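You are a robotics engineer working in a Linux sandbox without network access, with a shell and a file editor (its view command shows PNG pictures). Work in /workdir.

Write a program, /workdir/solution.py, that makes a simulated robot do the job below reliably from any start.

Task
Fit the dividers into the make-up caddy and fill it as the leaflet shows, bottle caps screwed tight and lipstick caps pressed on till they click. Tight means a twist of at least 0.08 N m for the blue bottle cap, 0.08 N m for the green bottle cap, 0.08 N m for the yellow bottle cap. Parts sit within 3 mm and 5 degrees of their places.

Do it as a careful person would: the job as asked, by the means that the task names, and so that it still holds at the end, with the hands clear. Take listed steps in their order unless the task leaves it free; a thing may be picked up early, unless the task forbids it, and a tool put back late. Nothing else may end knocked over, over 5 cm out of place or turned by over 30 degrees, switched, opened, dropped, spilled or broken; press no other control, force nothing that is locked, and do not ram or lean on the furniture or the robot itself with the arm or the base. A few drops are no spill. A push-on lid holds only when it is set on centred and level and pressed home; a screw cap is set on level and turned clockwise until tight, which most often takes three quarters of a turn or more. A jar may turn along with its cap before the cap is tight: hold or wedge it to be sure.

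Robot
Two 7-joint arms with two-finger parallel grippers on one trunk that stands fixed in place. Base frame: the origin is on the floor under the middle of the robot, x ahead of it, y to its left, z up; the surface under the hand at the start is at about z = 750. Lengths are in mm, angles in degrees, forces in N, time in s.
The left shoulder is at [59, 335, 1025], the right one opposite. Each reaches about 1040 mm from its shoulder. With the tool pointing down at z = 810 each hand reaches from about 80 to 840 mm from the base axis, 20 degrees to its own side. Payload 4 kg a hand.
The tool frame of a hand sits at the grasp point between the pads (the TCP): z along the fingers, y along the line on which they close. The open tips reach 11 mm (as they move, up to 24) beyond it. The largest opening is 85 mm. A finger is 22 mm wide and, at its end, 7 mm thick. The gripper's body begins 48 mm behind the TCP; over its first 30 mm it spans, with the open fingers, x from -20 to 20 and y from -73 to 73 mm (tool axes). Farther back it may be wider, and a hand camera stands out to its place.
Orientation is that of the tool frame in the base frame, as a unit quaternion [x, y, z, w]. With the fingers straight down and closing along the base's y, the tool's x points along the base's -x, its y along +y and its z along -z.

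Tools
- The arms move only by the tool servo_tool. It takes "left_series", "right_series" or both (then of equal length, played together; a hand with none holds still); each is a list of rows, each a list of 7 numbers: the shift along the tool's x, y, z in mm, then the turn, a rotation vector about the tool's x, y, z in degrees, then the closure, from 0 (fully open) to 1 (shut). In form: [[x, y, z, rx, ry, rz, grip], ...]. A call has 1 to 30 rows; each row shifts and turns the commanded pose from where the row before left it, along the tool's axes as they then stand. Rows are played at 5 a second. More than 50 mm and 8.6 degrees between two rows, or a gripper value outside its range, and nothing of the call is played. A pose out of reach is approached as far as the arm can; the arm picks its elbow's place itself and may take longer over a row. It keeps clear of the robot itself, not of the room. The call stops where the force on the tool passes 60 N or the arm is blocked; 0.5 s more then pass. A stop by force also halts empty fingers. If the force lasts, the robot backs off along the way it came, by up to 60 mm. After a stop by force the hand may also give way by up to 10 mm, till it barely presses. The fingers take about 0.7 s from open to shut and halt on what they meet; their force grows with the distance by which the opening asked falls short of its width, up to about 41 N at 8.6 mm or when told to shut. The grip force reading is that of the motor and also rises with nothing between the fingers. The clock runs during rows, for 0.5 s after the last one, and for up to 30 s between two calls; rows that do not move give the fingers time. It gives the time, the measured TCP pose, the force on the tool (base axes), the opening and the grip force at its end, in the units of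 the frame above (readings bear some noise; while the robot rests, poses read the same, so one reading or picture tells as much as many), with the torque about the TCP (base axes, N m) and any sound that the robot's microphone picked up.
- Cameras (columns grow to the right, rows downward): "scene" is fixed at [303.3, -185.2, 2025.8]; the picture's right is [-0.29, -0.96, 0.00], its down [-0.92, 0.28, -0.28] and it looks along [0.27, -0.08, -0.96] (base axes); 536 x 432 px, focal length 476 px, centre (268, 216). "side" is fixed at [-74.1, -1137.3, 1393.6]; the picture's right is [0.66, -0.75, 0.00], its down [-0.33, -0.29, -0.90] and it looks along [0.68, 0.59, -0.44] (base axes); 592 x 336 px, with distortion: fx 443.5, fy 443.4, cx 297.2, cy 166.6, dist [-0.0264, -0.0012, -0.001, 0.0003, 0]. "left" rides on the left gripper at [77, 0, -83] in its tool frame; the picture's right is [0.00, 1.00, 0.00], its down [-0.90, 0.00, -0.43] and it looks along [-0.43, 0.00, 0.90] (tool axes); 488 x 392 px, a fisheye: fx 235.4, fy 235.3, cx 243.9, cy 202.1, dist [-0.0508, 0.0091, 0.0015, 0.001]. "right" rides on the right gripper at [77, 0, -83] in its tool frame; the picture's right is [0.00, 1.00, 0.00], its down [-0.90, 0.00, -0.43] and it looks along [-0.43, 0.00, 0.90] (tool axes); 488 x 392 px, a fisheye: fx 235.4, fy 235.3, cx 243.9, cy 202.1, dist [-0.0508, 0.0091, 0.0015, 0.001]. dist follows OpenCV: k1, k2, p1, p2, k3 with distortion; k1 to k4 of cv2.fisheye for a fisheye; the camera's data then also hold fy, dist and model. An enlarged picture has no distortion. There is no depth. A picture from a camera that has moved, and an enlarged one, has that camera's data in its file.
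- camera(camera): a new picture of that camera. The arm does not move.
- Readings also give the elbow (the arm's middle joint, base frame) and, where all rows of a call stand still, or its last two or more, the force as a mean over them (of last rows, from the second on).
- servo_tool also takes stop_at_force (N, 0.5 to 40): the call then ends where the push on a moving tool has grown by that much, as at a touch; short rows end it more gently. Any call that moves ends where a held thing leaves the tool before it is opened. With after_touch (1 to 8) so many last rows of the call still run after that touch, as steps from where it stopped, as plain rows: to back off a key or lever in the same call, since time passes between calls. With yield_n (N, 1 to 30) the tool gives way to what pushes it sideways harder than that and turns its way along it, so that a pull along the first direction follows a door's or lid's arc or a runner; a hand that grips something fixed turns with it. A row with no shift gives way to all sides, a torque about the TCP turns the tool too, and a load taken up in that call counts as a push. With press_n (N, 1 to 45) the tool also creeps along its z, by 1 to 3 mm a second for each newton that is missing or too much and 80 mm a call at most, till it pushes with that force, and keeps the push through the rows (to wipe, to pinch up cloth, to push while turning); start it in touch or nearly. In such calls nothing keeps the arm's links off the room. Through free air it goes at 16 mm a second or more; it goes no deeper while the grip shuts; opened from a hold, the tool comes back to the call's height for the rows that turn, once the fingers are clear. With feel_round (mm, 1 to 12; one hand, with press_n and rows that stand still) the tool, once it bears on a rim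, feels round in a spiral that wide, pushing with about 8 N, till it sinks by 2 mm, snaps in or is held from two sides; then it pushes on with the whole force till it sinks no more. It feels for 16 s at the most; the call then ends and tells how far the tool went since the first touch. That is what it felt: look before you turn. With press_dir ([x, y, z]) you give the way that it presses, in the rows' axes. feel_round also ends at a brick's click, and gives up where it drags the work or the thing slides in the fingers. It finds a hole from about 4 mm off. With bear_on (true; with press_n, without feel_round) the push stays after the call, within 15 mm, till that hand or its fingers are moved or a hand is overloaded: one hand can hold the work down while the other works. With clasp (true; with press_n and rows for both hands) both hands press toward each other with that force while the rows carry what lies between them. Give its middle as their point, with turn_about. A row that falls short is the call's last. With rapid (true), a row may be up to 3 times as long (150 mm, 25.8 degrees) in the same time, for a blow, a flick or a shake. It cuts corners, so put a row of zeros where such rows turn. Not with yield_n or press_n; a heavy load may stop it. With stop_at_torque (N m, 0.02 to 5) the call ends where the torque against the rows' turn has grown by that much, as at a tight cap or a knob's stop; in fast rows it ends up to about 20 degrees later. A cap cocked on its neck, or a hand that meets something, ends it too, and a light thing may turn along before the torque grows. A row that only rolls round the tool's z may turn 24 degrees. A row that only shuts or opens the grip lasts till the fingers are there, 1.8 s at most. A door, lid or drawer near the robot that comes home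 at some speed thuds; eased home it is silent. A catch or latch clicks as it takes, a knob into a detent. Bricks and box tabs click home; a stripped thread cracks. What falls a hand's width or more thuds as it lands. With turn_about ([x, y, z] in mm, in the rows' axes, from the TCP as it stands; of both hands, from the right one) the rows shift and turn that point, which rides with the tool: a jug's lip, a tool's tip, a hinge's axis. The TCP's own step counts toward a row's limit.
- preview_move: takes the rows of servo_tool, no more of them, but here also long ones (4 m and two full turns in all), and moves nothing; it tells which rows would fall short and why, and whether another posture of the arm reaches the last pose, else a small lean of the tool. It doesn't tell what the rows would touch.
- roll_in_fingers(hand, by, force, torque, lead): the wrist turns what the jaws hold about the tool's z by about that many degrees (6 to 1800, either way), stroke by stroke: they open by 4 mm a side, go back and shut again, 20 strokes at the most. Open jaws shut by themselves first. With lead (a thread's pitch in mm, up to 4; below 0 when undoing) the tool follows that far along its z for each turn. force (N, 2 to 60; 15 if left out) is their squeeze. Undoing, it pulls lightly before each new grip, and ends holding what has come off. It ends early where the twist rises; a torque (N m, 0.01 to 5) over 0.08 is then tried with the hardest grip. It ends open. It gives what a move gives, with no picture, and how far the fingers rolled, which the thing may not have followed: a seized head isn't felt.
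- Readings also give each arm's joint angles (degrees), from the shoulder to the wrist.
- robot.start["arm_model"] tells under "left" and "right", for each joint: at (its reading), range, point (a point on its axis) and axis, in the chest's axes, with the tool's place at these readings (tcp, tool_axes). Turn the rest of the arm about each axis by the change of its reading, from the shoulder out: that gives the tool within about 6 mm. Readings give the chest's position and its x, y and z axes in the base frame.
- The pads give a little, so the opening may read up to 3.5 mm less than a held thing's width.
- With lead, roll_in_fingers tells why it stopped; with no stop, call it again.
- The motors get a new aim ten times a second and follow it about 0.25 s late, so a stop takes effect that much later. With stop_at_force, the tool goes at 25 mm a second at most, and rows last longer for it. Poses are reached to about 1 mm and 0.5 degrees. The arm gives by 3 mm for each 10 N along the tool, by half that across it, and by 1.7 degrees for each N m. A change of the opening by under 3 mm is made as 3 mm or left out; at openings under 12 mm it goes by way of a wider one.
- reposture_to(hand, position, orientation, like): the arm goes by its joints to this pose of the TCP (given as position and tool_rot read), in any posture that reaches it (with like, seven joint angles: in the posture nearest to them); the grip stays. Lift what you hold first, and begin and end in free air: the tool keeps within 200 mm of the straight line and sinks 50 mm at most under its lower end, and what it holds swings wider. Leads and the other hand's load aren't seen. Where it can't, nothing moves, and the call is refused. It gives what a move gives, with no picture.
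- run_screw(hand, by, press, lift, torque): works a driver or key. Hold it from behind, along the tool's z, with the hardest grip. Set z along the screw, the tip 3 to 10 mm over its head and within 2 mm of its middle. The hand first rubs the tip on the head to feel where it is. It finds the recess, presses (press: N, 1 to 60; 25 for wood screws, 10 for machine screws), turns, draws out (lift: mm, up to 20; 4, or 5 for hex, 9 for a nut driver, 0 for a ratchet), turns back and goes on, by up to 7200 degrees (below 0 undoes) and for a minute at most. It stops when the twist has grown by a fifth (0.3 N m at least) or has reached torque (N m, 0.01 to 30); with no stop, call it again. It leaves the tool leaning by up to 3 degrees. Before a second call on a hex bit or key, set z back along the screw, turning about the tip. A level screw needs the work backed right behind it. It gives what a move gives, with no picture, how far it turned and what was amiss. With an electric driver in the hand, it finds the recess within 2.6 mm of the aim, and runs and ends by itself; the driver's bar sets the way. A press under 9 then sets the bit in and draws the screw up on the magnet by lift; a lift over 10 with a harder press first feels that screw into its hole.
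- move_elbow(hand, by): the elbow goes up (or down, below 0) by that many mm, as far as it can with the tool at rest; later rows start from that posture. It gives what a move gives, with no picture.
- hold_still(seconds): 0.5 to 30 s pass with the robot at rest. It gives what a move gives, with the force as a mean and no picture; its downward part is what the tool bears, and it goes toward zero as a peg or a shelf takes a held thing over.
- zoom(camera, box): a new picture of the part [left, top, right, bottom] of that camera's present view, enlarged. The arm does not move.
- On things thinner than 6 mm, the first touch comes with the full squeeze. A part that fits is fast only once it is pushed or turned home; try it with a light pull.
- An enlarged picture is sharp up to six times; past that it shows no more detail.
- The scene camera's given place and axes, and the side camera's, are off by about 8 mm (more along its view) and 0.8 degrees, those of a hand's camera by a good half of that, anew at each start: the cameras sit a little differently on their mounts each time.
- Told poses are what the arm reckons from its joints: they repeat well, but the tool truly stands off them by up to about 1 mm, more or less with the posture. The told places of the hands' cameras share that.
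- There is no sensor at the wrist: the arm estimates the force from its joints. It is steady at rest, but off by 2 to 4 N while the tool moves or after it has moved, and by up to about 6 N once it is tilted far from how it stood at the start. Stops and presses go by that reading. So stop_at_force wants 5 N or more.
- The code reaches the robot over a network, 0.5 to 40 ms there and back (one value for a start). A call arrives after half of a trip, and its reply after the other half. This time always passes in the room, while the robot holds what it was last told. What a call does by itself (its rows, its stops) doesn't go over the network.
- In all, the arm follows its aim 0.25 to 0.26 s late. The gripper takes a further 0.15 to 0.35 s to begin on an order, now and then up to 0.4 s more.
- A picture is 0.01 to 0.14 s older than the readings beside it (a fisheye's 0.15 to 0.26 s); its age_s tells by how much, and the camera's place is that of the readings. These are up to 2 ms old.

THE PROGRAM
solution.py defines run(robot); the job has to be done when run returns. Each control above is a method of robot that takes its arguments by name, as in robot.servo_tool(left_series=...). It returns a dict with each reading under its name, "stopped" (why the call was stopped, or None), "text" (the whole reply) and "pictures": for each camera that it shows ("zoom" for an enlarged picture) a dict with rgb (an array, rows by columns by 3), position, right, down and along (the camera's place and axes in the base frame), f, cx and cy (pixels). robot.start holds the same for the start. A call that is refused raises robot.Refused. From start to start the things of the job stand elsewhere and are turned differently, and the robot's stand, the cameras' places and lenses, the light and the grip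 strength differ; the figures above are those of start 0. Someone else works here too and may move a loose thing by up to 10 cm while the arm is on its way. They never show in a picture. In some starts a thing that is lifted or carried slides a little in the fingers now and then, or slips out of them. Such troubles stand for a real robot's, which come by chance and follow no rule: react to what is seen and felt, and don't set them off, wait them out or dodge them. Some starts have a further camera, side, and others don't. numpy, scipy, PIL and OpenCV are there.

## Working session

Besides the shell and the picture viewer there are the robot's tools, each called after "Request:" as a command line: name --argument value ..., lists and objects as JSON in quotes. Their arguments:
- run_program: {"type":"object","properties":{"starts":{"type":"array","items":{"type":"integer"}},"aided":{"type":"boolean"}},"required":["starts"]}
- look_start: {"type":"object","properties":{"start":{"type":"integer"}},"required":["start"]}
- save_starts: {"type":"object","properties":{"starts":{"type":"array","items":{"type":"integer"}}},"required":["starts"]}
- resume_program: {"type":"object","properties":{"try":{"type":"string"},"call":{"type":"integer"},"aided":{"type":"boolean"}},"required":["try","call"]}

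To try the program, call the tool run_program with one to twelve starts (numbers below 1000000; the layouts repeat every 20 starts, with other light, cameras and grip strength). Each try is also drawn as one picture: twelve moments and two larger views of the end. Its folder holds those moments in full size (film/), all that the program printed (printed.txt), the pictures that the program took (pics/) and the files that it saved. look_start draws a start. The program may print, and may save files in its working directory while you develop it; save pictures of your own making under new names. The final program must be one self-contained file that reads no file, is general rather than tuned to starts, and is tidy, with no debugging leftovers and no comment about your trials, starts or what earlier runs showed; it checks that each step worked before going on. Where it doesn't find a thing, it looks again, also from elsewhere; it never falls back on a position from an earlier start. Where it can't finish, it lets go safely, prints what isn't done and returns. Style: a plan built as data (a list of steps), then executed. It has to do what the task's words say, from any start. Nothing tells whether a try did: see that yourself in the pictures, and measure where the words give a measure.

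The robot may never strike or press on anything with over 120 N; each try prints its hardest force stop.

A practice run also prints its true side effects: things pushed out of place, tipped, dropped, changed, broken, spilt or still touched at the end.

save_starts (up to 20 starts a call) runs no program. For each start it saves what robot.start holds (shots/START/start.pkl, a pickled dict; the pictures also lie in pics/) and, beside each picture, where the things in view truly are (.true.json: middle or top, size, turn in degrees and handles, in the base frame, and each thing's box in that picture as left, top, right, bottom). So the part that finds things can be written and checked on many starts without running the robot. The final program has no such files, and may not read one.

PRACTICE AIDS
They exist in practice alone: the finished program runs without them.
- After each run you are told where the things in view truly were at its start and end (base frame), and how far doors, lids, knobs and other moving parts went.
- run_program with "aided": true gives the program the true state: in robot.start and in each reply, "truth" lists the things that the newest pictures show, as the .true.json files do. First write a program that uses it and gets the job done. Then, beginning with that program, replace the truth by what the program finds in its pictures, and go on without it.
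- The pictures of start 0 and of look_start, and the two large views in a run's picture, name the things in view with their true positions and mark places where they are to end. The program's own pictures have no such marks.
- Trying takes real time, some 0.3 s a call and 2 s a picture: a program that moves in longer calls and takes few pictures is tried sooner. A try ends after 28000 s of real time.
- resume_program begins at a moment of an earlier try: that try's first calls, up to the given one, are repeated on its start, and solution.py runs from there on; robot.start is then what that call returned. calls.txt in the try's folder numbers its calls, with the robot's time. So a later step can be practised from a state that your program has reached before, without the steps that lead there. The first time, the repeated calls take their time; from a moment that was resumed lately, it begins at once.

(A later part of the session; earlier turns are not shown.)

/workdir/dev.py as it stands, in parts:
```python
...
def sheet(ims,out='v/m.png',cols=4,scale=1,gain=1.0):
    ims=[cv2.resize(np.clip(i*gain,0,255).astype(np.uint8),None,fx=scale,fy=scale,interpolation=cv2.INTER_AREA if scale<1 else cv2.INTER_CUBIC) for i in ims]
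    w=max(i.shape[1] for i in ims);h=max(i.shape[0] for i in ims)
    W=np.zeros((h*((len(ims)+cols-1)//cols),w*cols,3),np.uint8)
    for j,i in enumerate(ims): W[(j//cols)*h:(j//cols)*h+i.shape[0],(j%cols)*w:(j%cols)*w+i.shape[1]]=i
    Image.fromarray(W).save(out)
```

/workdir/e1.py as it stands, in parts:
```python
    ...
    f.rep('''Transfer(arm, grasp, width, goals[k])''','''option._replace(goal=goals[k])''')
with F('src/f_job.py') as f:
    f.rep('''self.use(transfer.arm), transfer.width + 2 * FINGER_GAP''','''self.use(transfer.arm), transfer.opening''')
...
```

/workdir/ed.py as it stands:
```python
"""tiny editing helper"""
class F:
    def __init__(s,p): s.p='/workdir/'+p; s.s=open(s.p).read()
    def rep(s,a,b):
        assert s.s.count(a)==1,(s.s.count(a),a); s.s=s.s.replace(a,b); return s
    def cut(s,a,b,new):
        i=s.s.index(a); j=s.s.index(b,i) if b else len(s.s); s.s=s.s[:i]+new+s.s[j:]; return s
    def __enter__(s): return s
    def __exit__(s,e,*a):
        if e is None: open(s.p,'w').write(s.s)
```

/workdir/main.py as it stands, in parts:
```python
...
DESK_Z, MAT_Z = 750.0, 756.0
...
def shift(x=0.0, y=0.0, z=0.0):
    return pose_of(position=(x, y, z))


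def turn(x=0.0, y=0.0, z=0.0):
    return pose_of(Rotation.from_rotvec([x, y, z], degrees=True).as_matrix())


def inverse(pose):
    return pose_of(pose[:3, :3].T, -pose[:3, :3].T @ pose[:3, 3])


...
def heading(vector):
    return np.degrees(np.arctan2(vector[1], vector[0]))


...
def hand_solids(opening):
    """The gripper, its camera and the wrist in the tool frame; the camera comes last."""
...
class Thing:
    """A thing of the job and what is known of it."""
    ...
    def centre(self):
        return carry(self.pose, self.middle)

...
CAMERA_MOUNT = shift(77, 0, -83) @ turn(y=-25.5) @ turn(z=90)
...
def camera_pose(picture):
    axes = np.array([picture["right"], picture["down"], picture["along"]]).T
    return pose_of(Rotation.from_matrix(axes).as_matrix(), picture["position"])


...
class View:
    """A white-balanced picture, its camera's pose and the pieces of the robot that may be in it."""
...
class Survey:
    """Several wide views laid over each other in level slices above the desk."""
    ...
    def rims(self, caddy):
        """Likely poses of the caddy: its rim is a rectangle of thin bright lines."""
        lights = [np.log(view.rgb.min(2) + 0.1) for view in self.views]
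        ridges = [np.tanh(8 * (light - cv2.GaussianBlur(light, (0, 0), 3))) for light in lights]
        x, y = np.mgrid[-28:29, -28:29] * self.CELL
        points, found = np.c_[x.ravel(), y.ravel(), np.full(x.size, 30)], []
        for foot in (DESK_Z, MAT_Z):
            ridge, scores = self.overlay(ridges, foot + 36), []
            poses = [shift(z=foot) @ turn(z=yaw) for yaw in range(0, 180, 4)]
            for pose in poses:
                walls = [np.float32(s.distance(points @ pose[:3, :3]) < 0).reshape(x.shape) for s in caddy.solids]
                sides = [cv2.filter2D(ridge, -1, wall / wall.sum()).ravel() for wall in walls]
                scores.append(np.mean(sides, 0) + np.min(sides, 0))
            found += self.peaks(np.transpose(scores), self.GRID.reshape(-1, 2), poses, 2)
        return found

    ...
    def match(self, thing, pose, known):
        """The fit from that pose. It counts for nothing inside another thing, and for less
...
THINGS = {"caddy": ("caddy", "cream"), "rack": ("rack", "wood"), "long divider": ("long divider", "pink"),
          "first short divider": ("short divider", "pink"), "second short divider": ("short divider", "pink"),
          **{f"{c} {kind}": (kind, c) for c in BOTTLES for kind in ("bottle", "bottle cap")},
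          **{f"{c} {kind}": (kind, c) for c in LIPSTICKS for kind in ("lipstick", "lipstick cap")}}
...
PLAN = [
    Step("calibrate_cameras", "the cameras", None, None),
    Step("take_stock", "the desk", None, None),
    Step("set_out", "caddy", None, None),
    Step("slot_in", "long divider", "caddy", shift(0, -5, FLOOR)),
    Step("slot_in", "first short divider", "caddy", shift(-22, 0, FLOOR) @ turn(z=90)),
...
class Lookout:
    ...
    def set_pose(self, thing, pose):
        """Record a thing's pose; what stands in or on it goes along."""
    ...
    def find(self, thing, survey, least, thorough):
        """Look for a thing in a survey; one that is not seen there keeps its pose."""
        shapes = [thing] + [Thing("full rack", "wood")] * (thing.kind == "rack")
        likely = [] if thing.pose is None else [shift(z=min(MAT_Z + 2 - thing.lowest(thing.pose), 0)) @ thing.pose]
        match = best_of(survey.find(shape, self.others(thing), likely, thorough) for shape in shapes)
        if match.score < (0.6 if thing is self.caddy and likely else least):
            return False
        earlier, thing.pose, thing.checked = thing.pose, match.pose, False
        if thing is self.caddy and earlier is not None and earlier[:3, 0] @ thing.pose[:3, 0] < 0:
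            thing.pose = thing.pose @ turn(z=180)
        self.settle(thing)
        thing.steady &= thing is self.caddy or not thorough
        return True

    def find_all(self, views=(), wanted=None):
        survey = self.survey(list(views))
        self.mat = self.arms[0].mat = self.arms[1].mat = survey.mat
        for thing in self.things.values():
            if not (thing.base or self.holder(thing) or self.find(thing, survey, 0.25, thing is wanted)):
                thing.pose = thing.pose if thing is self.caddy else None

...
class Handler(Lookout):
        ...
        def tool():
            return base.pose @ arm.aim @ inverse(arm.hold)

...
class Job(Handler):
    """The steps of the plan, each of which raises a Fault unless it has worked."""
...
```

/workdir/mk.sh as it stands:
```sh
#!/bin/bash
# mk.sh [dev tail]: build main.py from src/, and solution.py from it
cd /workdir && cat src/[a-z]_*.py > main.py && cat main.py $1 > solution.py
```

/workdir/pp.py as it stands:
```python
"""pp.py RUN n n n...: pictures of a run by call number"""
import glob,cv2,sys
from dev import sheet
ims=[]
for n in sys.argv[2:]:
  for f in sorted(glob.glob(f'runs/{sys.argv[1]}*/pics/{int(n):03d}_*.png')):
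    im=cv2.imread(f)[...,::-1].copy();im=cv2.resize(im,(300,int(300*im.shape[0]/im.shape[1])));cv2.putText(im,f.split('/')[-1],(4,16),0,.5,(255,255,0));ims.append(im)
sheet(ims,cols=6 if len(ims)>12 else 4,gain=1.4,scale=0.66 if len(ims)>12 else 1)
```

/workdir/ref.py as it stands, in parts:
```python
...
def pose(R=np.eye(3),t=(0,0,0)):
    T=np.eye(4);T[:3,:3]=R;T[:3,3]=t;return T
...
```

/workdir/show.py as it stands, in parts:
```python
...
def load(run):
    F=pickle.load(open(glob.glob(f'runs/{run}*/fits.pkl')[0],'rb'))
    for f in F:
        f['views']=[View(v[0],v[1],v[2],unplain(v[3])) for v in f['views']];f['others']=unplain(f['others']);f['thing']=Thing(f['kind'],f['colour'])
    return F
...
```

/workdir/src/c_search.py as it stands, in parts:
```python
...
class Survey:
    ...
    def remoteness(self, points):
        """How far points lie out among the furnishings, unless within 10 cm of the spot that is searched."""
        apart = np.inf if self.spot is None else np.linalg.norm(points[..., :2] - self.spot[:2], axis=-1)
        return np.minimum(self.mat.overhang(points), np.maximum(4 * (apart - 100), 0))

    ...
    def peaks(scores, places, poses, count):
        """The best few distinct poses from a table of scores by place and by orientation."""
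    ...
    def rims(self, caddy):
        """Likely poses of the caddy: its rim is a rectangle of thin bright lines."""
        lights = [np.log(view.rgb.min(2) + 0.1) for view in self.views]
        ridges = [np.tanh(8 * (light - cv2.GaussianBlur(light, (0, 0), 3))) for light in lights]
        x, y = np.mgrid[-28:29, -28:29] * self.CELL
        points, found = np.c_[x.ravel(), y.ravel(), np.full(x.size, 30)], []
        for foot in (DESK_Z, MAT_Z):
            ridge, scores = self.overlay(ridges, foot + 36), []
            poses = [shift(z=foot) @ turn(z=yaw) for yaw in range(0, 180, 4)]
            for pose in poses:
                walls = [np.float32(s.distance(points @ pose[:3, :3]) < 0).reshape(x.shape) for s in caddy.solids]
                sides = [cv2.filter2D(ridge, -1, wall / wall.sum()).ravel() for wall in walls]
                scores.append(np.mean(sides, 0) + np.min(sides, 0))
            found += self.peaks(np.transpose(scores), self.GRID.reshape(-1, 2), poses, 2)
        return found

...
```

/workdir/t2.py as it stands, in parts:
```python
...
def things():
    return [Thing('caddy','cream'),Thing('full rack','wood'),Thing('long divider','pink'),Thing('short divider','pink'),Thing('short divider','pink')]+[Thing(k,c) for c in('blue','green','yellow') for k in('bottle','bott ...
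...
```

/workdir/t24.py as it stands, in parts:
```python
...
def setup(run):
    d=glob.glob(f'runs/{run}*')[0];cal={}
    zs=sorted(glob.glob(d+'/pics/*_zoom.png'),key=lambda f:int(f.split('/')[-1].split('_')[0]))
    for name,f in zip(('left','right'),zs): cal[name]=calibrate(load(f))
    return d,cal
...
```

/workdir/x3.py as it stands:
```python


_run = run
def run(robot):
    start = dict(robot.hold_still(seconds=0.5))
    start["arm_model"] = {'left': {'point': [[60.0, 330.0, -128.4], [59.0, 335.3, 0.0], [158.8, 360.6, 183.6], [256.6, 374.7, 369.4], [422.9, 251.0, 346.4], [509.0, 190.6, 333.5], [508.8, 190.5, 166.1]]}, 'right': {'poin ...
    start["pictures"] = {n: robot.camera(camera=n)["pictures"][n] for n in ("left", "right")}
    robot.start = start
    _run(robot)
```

```bash
cd /workdir; python3 - <<'E'
s=open('x3.py').read()
s+='''

def take_stock(self, *_):
    c = self.caddy
    c.pose, c.steady = shift(367 + 50, 0 + 62, DESK_Z) @ turn(z=90 + 15), True
    for step in PLAN[2:9]:
        self.done.add(step.part)
        if step.base:
            t = self.things[step.part]
            t.base, t.place, t.pose, t.checked, t.steady = c, step.place, c.pose @ step.place, True, True
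    keep = c.pose
    self.find_all()
    self.set_pose(c, keep)
    print({n: t.pose is not None and t.centre.round().tolist() for n, t in self.things.items() if not t.base})
Job.take_stock = take_stock
_again = Job.find_again
def find_again(self, thing, everywhere):
    _again(self, thing, everywhere)
    print("  found", thing, thing.pose is not None and (thing.centre.round().tolist(), round(heading(thing.pose[:, 0]))))
Job.find_again = find_again
_near = Job.bring_near
def bring_near(self, thing):
    tilt = thing.tilt
    _near(self, thing)
    print("  brought", thing, round(tilt), "->", round(thing.tilt))
Job.bring_near = bring_near
PLAN[10:] = []
'''
open('x3.py','w').write(s)
E
./mk.sh x3.py
```

```text
(no output)
```

Request:
resume_program --try "049_start419" --call 490

```text
start 419: the program ran to its end; ended at 1564 s after 469 calls; force stops 0; side effects: none; picture: runs/054_start419/film.png
truly, at the start (base frame, mm): cream make-up caddy middle [727.0, -47.0, 775.0], turned 22.0 degrees; long pink divider middle [762.0, 249.0, 780.0], turned -91.0 degrees; short pink divider middle [761.0, 201.0, 780.0], turned -91.0 degrees; short pink divider middle [760.0, 153.0, 780.0], turned -91.0 degrees; red lipstick middle [639.0, 305.0, 791.0], turned -66.0 degrees; orange lipstick middle [685.0, 153.0, 791.0], turned 165.0 degrees; purple lipstick middle [615.0, 243.0, 791.0], turned -7.0 degrees; blue lotion bottle middle [872.0, -367.0, 786.0], turned -104.0 degrees; green lotion bottle middle [760.0, -282.0, 792.0], turned 61.0 degrees; yellow lotion bottle middle [537.0, -349.0, 792.0], turned -29.0 degrees; red lipstick cap middle [665.0, -325.0, 773.0], turned -58.0 degrees; orange lipstick cap middle [587.0, -380.0,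 773.0], turned -157.0 degrees; purple lipstick cap middle [537.0, -79.0, 773.0], turned 132.0 degrees; blue bottle cap middle [697.0, -182.0, 766.0], turned -26.0 degrees; green bottle cap middle [767.0, -223.0, 766.0], turned -48.0 degrees; yellow bottle cap middle [595.0, 62.0, 766.0], turned -156.0 degrees
truly, at the end (base frame, mm): cream make-up caddy middle [367.0, 0.0, 769.0], turned 89.0 degrees; long pink divider middle [373.0, 0.0, 776.0], turned 179.0 degrees; short pink divider middle [368.0, -21.0, 776.0], turned 89.0 degrees; short pink divider middle [368.0, 22.0, 776.0], turned 90.0 degrees; red lipstick middle [639.0, 305.0, 791.0], turned -66.0 degrees; orange lipstick middle [685.0, 153.0, 791.0], turned 165.0 degrees; purple lipstick middle [615.0, 243.0, 791.0], turned -7.0 degrees; blue lotion bottle middle [350.0, -44.0, 794.0], turned 89.0 degrees; green lotion bottle middle [351.0, 0.0, 794.0], turned 179.0 degrees; yellow lotion bottle middle [352.0, 45.0, 794.0], turned 89.0 degrees; red lipstick cap middle [665.0, -325.0, 773.0], turned -58.0 degrees; orange lipstick cap middle [587.0, -380.0, 773.0], turned -157.0 degrees; purple lipstick cap middle [537.0, -79.0, 773.0], turned 132.0 degrees; blue bottle cap middle [350.0, -44.0, 830.0], turned -105.0 degrees; green bottle cap middle [767.0, -223.0, 766.0], turned -48.0 degrees; yellow bottle cap middle [595.0, 62.0, 766.0], turned -156.0 degrees
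{'caddy': [417.0, 62.0, 769.0], 'rack': [762.0, 202.0, 764.0], 'blue bottle cap': False, 'green bottle cap': [767.0, -223.0, 766.0], 'yellow bottle cap': [596.0, 62.0, 766.0], 'red lipstick': [639.0, 306.0, 792.0], 'red lipstick cap': [664.0, -325.0, 774.0], 'orange lipstick': [685.0, 153.0, 792.0], 'orange lipstick cap': [587.0, -380.0, 773.0], 'purple lipstick': [615.0, 243.0, 792.0], 'purple lipstick cap': [537.0, -79.0, 774.0]}
blue bottle cap: the blue bottle cap is not to be seen
  found blue bottle cap ([366.0, -170.0, 760.0], 124)
blue bottle cap: the blue bottle cap has shifted in the fingers
  found blue bottle cap ([374.0, -160.0, 760.0], 91)
  brought blue bottle cap 180 -> 90
blue bottle cap: the blue bottle cap is not where it was
  found blue bottle cap ([352.0, -150.0, 760.0], -4)
blue bottle cap: the blue bottle is not where it was
  found cream caddy ([417.0, 62.0, 769.0], 105)
blue bottle: the caddy is not where it was
blue bottle: the blue bottle cap has slipped from the fingers
  found blue bottle cap ([573.0, -207.0, 766.0], -2)
blue bottle: the caddy is not where it was
  found cream caddy ([366.0, -0.0, 769.0], 90)
The caddy is filled.
```

```bash
cd /workdir; ./mk.sh; ls runs/054_start419/pics/*.png | sed 's/.*\///; s/.png//; s/_zoom/z/; s/_left/L/; s/_right/R/' | sort -n | tr '\n' ' '
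```

```text
541R 543L 544R 548z 553z 556R 559R 563L 566L 569L 573L 577R 580R 585R 588R 592L 596L 599L 602L 607R 610R 613R 616R 620L 623L 627L 631R 634R 637z 640z 643z 646z 650z 659z 670R 673R 676R 679z 682z 685z 688z 693z 701z 708z 711z 714z 720R 723R 726R 730z 733z 736z 739z 743z 751z 752z 757R 760R 763R 766R 769R 773L 777L 780L 783L 787R 790R 793R 796R 800L 803L 806L 809L 812L 815z 819z 824L 827L 830L 834R 837R 841L 844L 847L 850L 858R 861R 864R 868z 871z 876R 879R 882R 885z 888z 891z 894z 897z 900z 904z 911z 912z 915z 916z 997z 1000z 1004z 1017z 1020z 
```

```bash
cd /workdir; cat > t27.py <<'E'
"""offline: search for the filled caddy"""
from t24 import *
d,cal=setup('054_start419')
def wide(n,opening=85):
    f=glob.glob(f'{d}/pics/{n:03d}_*.png')[0];arm=f.split('_')[-1][:-4]
    p=load(f);tool=camera_pose(p)@inverse(CAMERA_MOUNT)
    return View(p,tool@cal[arm][0].pose,cal[arm][1],[(hand_solids(opening if arm=='right' else 85)[:-1],tool)])
mat=Survey([wide(n) for n in (556,559,563,566)]).mat
c=Thing('caddy','cream');c.pose=shift(417,62,DESK_Z)@turn(z=105);known=[]
for s in PLAN[3:9]:
    t=Thing(*THINGS[s.part]);t.base,t.place,t.pose=c,s.place,c.pose@s.place;known.append(t)
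ims=[]
for ns,op in (((757,760,763),26),((757,760,763,766,769,773,777,780,783,787,790,793,796,800,803),26),((806,809,812),26),((876,879,882),85)):
    vs=[wide(n,op) for n in ns];sv=Survey(vs,mat,np.r_[417,62,MAT_Z] if len(ns)==3 else None)
    print(ns[:4])
    for p in sv.rims(c)+[shift(367,0,DESK_Z)@turn(z=90),shift(367,0,DESK_Z)@turn(z=-90)]:
        m=sv.match(c,p,known);print('  ',p[:3,3].round(),round(heading(p[:,0])),'->',m.pose[:3,3].round(1),round(heading(m.pose[:,0])),round(m.score,2))
    if len(ns)==3: ims+=[v.lens['rgb'] for v in vs]
sheet(ims,cols=3,scale=0.8,gain=1.3)
E
python3 t27.py
```

```text
(757, 760, 763)
   [768. 219. 750.] 92 -> [776.4 220.  752.6] 98 -0.17
   [870. 165. 750.] 4 -> [870. 165. 750.] 4 0
   [966. 153. 756.] 0 -> [966. 153. 756.] 0 0
   [972. 153. 756.] 176 -> [972. 153. 756.] 176 0
   [367.   0. 750.] 90 -> [ 3.658e+02 -5.000e-01  7.520e+02] 90 0.82
   [367.   0. 750.] -90 -> [ 3.659e+02 -4.000e-01  7.521e+02] -90 0.56
(757, 760, 763, 766)
   [1014.  165.  750.] 100 -> [1014.5  162.   749.1] 90 -0.42
   [996.  96. 750.] 0 -> [988.7  89.9 749.4] -1 -0.62
   [1017.  165.  756.] 84 -> [1016.4  161.6  753. ] 76 -0.51
   [993.  93. 756.] 0 -> [986.4  85.9 749.4] 3 -0.52
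   [367.   0. 750.] 90 -> [ 3.659e+02 -4.000e-01  7.519e+02] 90 0.86
   [367.   0. 750.] -90 -> [ 3.660e+02 -4.000e-01  7.521e+02] -90 0.65
(806, 809, 812)
   [852. 177. 750.] 84 -> [852. 177. 750.] 84 0
   [240. 246. 750.] 0 -> [239.9 238.6 749.6] -1 0.13
   [837. 168. 756.] 84 -> [837. 168. 756.] 84 0
   [810. 171. 756.] 20 -> [810. 171. 756.] 20 0
   [367.   0. 750.] 90 -> [368.9   1.2 751.6] 90 0.84
   [367.   0. 750.] -90 -> [368.9   1.4 751.9] -90 0.58
(876, 879, 882)
   [798. 243. 750.] 4 -> [798. 243. 750.] 4 0
   [ 333. -288.  750.] 92 -> [ 333. -288.  750.] 92 0
   [366.   0. 756.] 88 -> [ 3.659e+02 -5.000e-01  7.516e+02] 90 0.76
   [708. 243. 756.] 168 -> [703.9 245.7 757.2] 163 -0.21
   [367.   0. 750.] 90 -> [ 3.658e+02 -4.000e-01  7.516e+02] 90 0.76
   [367.   0. 750.] -90 -> [365.8   0.  751.7] -90 0.53
```

View /workdir/v/m.png

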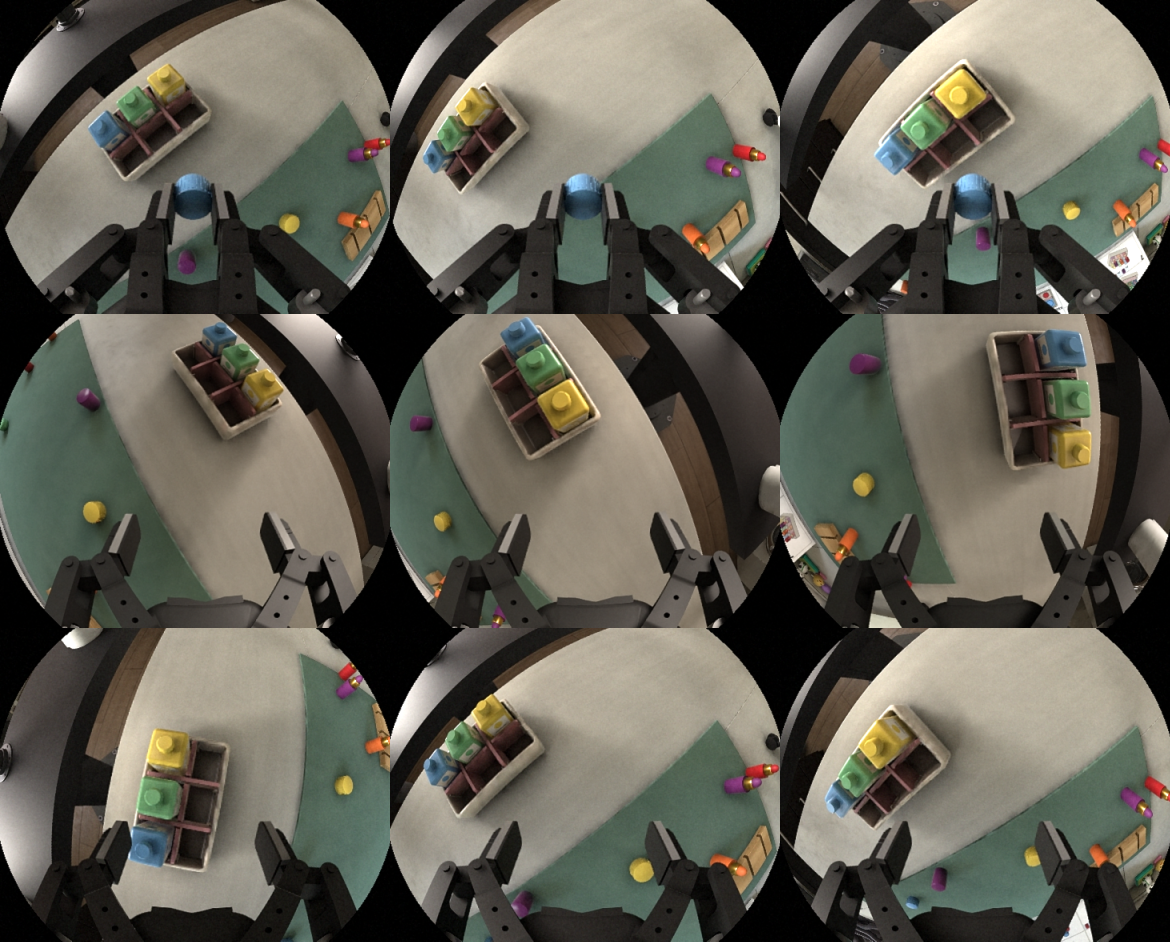

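```bash
cd /workdir; python3 - <<'E'
from ed import F
with F('src/c_search.py') as f:
    f.rep('''        points, found = np.c_[x.ravel(), y.ravel(), np.full(x.size, 30)], []
''','''        points, found = np.c_[x.ravel(), y.ravel(), np.full(x.size, 30)], []
        cells = self.remoteness(np.dstack([self.GRID, np.zeros(self.GRID.shape[:2])])) < 60
        if self.spot is not None:
            cells &= np.linalg.norm(self.GRID - self.spot[:2], axis=2) < 150
''')
    f.rep("sides = [cv2.filter2D(ridge, -1, wall / wall.sum()).ravel() for wall in walls]","sides = [cv2.filter2D(ridge, -1, wall / wall.sum())[cells] for wall in walls]")
    f.rep("found += self.peaks(np.transpose(scores), self.GRID.reshape(-1, 2), poses, 2)\n        return found","found += self.peaks(np.transpose(scores), self.GRID[cells], poses, 3)\n        return found")
E
./mk.sh; python3 t27.py
```

```text
(757, 760, 763)
   [471. -30. 750.] 0 -> [471.8 -31.8 750.5] -1 0.3
   [366.   0. 750.] 88 -> [ 3.658e+02 -5.000e-01  7.520e+02] 90 0.82
   [471. -27. 750.] 176 -> [472.  -27.2 750.9] 179 0.42
   [366.   0. 756.] 88 -> [ 3.658e+02 -5.000e-01  7.520e+02] 90 0.83
   [339.  15. 756.] 0 -> [339.2  14.2 750.9] -1 0.21
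   [438. -27. 756.] 0 -> [435.6 -28.6 751.9] -1 0.24
   [367.   0. 750.] 90 -> [ 3.658e+02 -5.000e-01  7.520e+02] 90 0.82
   [367.   0. 750.] -90 -> [ 3.659e+02 -4.000e-01  7.521e+02] -90 0.56
(757, 760, 763, 766)
   [894.  93. 750.] 92 -> [896.7  92.  746.7] 91 0.35
   [903. 117. 750.] 8 -> [906.7 115.7 758.2] 1 0.16
   [ 249. -378.  750.] 0 -> [ 249. -378.  750.] 0 0
   [903. 150. 756.] 0 -> [907.3 147.  756.9] 0 0.2
   [903.  69. 756.] 176 -> [903.9  72.  761.6] 180 0.22
   [903.  69. 756.] 4 -> [905.1  70.8 760.5] 1 0.13
   [367.   0. 750.] 90 -> [ 3.659e+02 -4.000e-01  7.519e+02] 90 0.86
   [367.   0. 750.] -90 -> [ 3.660e+02 -4.000e-01  7.521e+02] -90 0.65
(806, 809, 812)
   [342. -60. 750.] 0 -> [341.2 -63.3 751. ] -1 0.18
   [342. -27. 750.] 0 -> [341.6 -26.2 750.4] 0 0.31
   [318. -30. 750.] 88 -> [321.7 -33.5 754.7] 89 0.15
   [369.   3. 756.] 88 -> [368.9   1.2 751.6] 90 0.82
   [342.  63. 756.] 0 -> [341.7  62.  753.9] -1 0.2
   [342.  30. 756.] 0 -> [341.8  28.5 750.7] 0 0.3
   [367.   0. 750.] 90 -> [368.9   1.2 751.6] 90 0.84
   [367.   0. 750.] -90 -> [368.9   1.4 751.9] -90 0.58
(876, 879, 882)
   [408.   0. 750.] 92 -> [404.9  -1.3 749.8] 89 0.21
   [339.  27. 750.] 0 -> [339.3  26.6 750.2] 0 0.33
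   [330. -12. 750.] 92 -> [324.8 -17.3 741.8] 88 0.18
   [366.   0. 756.] 88 -> [ 3.659e+02 -5.000e-01  7.516e+02] 90 0.76
   [333.  -6. 756.] 88 -> [326.   -1.3 743.4] 89 0.21
   [339. -27. 756.] 0 -> [339.  -27.9 750.1] -1 0.3
   [367.   0. 750.] 90 -> [ 3.658e+02 -4.000e-01  7.516e+02] 90 0.76
   [367.   0. 750.] -90 -> [365.8   0.  751.7] -90 0.53
```

```bash
cd /workdir; python3 - <<'E'
from ed import F
with F('src/c_search.py') as f:
    f.rep('''        """Likely poses of the caddy: its rim is a rectangle of thin bright lines."""
''','''        """Likely poses of the caddy, the same way round as before: its rim is a rectangle of thin bright lines."""
        ahead = 0 if caddy.pose is None else heading(caddy.pose[:, 0])
''')
    f.rep("poses = [shift(z=foot) @ turn(z=yaw) for yaw in range(0, 180, 4)]","poses = [shift(z=foot) @ turn(z=ahead + yaw) for yaw in range(-88, 90, 4)]")
with F('src/f_job.py') as f:
    f.rep('''        earlier, thing.pose, thing.checked = thing.pose, match.pose, False
        if thing is self.caddy and earlier is not None and earlier[:3, 0] @ thing.pose[:3, 0] < 0:
            thing.pose = thing.pose @ turn(z=180)
''','''        thing.pose, thing.checked = match.pose, False
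''')
E
./mk.sh; sed -n '/def rims/,/return found/p' main.py; cat > t28.py <<'E'
from t24 import *
for run in sys.argv[1:]:
    d,cal=setup(run)
    fs=sorted((f for f in glob.glob(d+'/pics/*.png') if f.endswith(('left.png','right.png')) and '000_' not in f),key=lambda f:int(f.split('/')[-1].split('_')[0]))[:8]
    vs=[]
    for f in fs:
        arm=f.split('_')[-1][:-4];p=load(f);tool=camera_pose(p)@inverse(CAMERA_MOUNT)
        vs.append(View(p,tool@cal[arm][0].pose,cal[arm][1],[(hand_solids(85)[:-1],tool)]))
    sv=Survey(vs);c=Thing('caddy','cream');ms=sorted((sv.match(c,p,[]) for p in sv.rims(c)),key=lambda m:-m.score)
    other=[m.score for m in ms if np.linalg.norm(m.pose[:2,3]-ms[0].pose[:2,3])>10]
    print(run,ms[0].pose[:3,3].round(),round(heading(ms[0].pose[:,0])),round(ms[0].score,2),'next',round(max(other,default=0),2))
E
python3 t28.py 050_start419 050_start404 050_start407 050_start410 050_start411 050_start412 050_start414 050_start417 049_start306 049_start401 049_start402 049_start403 049_start405 049_start408 049_start409 047_start300 047_start313 047_start316 047_start318 044_start235
```

```text
    def rims(self, caddy):
        """Likely poses of the caddy, the same way round as before: its rim is a rectangle of thin bright lines."""
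        ahead = 0 if caddy.pose is None else heading(caddy.pose[:, 0])
        lights = [np.log(view.rgb.min(2) + 0.1) for view in self.views]
        ridges = [np.tanh(8 * (light - cv2.GaussianBlur(light, (0, 0), 3))) for light in lights]
        x, y = np.mgrid[-28:29, -28:29] * self.CELL
        points, found = np.c_[x.ravel(), y.ravel(), np.full(x.size, 30)], []
        cells = self.remoteness(np.dstack([self.GRID, np.zeros(self.GRID.shape[:2])])) < 60
        if self.spot is not None:
            cells &= np.linalg.norm(self.GRID - self.spot[:2], axis=2) < 150
        for foot in (DESK_Z, MAT_Z):
            ridge, scores = self.overlay(ridges, foot + 36), []
            poses = [shift(z=foot) @ turn(z=ahead + yaw) for yaw in range(-88, 90, 4)]
            for pose in poses:
                walls = [np.float32(s.distance(points @ pose[:3, :3]) < 0).reshape(x.shape) for s in caddy.solids]
                sides = [cv2.filter2D(ridge, -1, wall / wall.sum())[cells] for wall in walls]
                scores.append(np.mean(sides, 0) + np.min(sides, 0))
            found += self.peaks(np.transpose(scores), self.GRID[cells], poses, 3)
        return found
050_start419 [726. -48. 757.] 22 0.89 next 0.18
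050_start404 [644. -97. 756.] 12 0.94 next 0.28
050_start407 [613. 120. 756.] -80 0.96 next 0.12
050_start410 [507.  46. 757.] -4 0.93 next 0
050_start411 [527. -88. 758.] -2 0.94 next 0.11
050_start412 [545.  18. 757.] 15 0.91 next 0.34
050_start414 [638. 119. 756.] -87 0.96 next 0.26
050_start417 [508. -92. 757.] 43 0.93 next 0.24
049_start306 [666. -17. 757.] -10 0.97 next 0.21
049_start401 [598.  22. 757.] -89 0.96 next 0.04
049_start402 [551.  -1. 757.] -47 0.95 next 0.11
049_start403 [606. -25. 757.] 93 0.96 next 0.1
049_start405 [635. -92. 756.] -81 0.95 next 0.16
049_start408 [ 564. -129.  757.] -74 0.82 next 0.08
049_start409 [647.   1. 757.] 71 0.96 next -0.05
047_start300 [614.  -8. 756.] -83 0.96 next 0.31
047_start313 [641.  19. 756.] -13 0.96 next 0
047_start316 [612.  58. 757.] -88 0.97 next 0.17
047_start318 [668.  -3. 757.] -91 0.96 next 0.02
044_start235 [531. -15. 756.] -43 0.94 next -0.05
```

```bash
cd /workdir; python3 pp.py 054_start419 650 659 693 701 708 711 714 730 743 751
```

```text
(no output)
```

View /workdir/v/m.png

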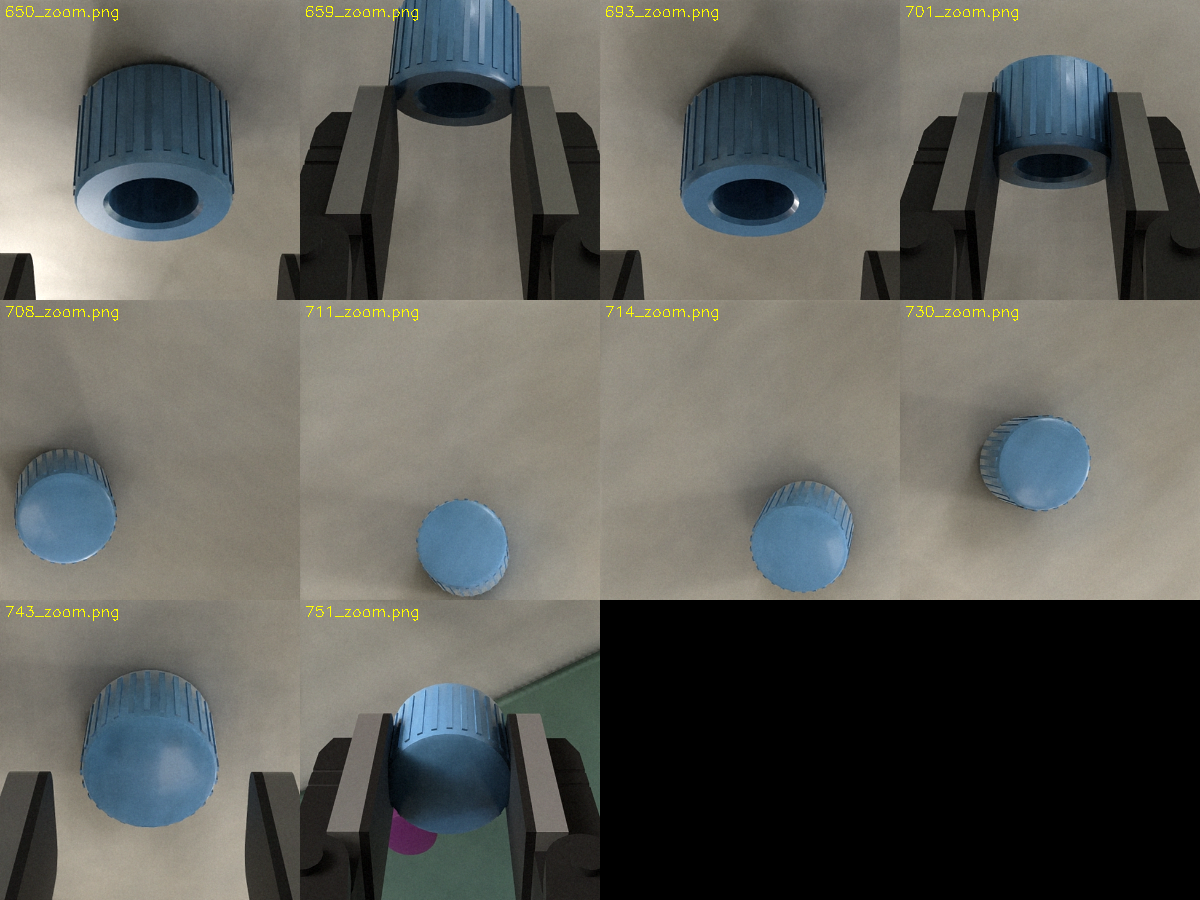

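```bash
cd /workdir; ./mk.sh; awk 'length>120' solution.py | head; python3 -m pyflakes solution.py 2>/dev/null | head; tail -3 solution.py; cp -r src src_bak7; md5sum solution.py
```

```text
        except (Fault, robot.Refused) as fault:
            print(fault)
    print("Not done: " + ", ".join(step.part for step in left) if left else "The caddy is filled.")
a9d57ec2d6215aeda3e93ac61a5f8cd4  solution.py
```

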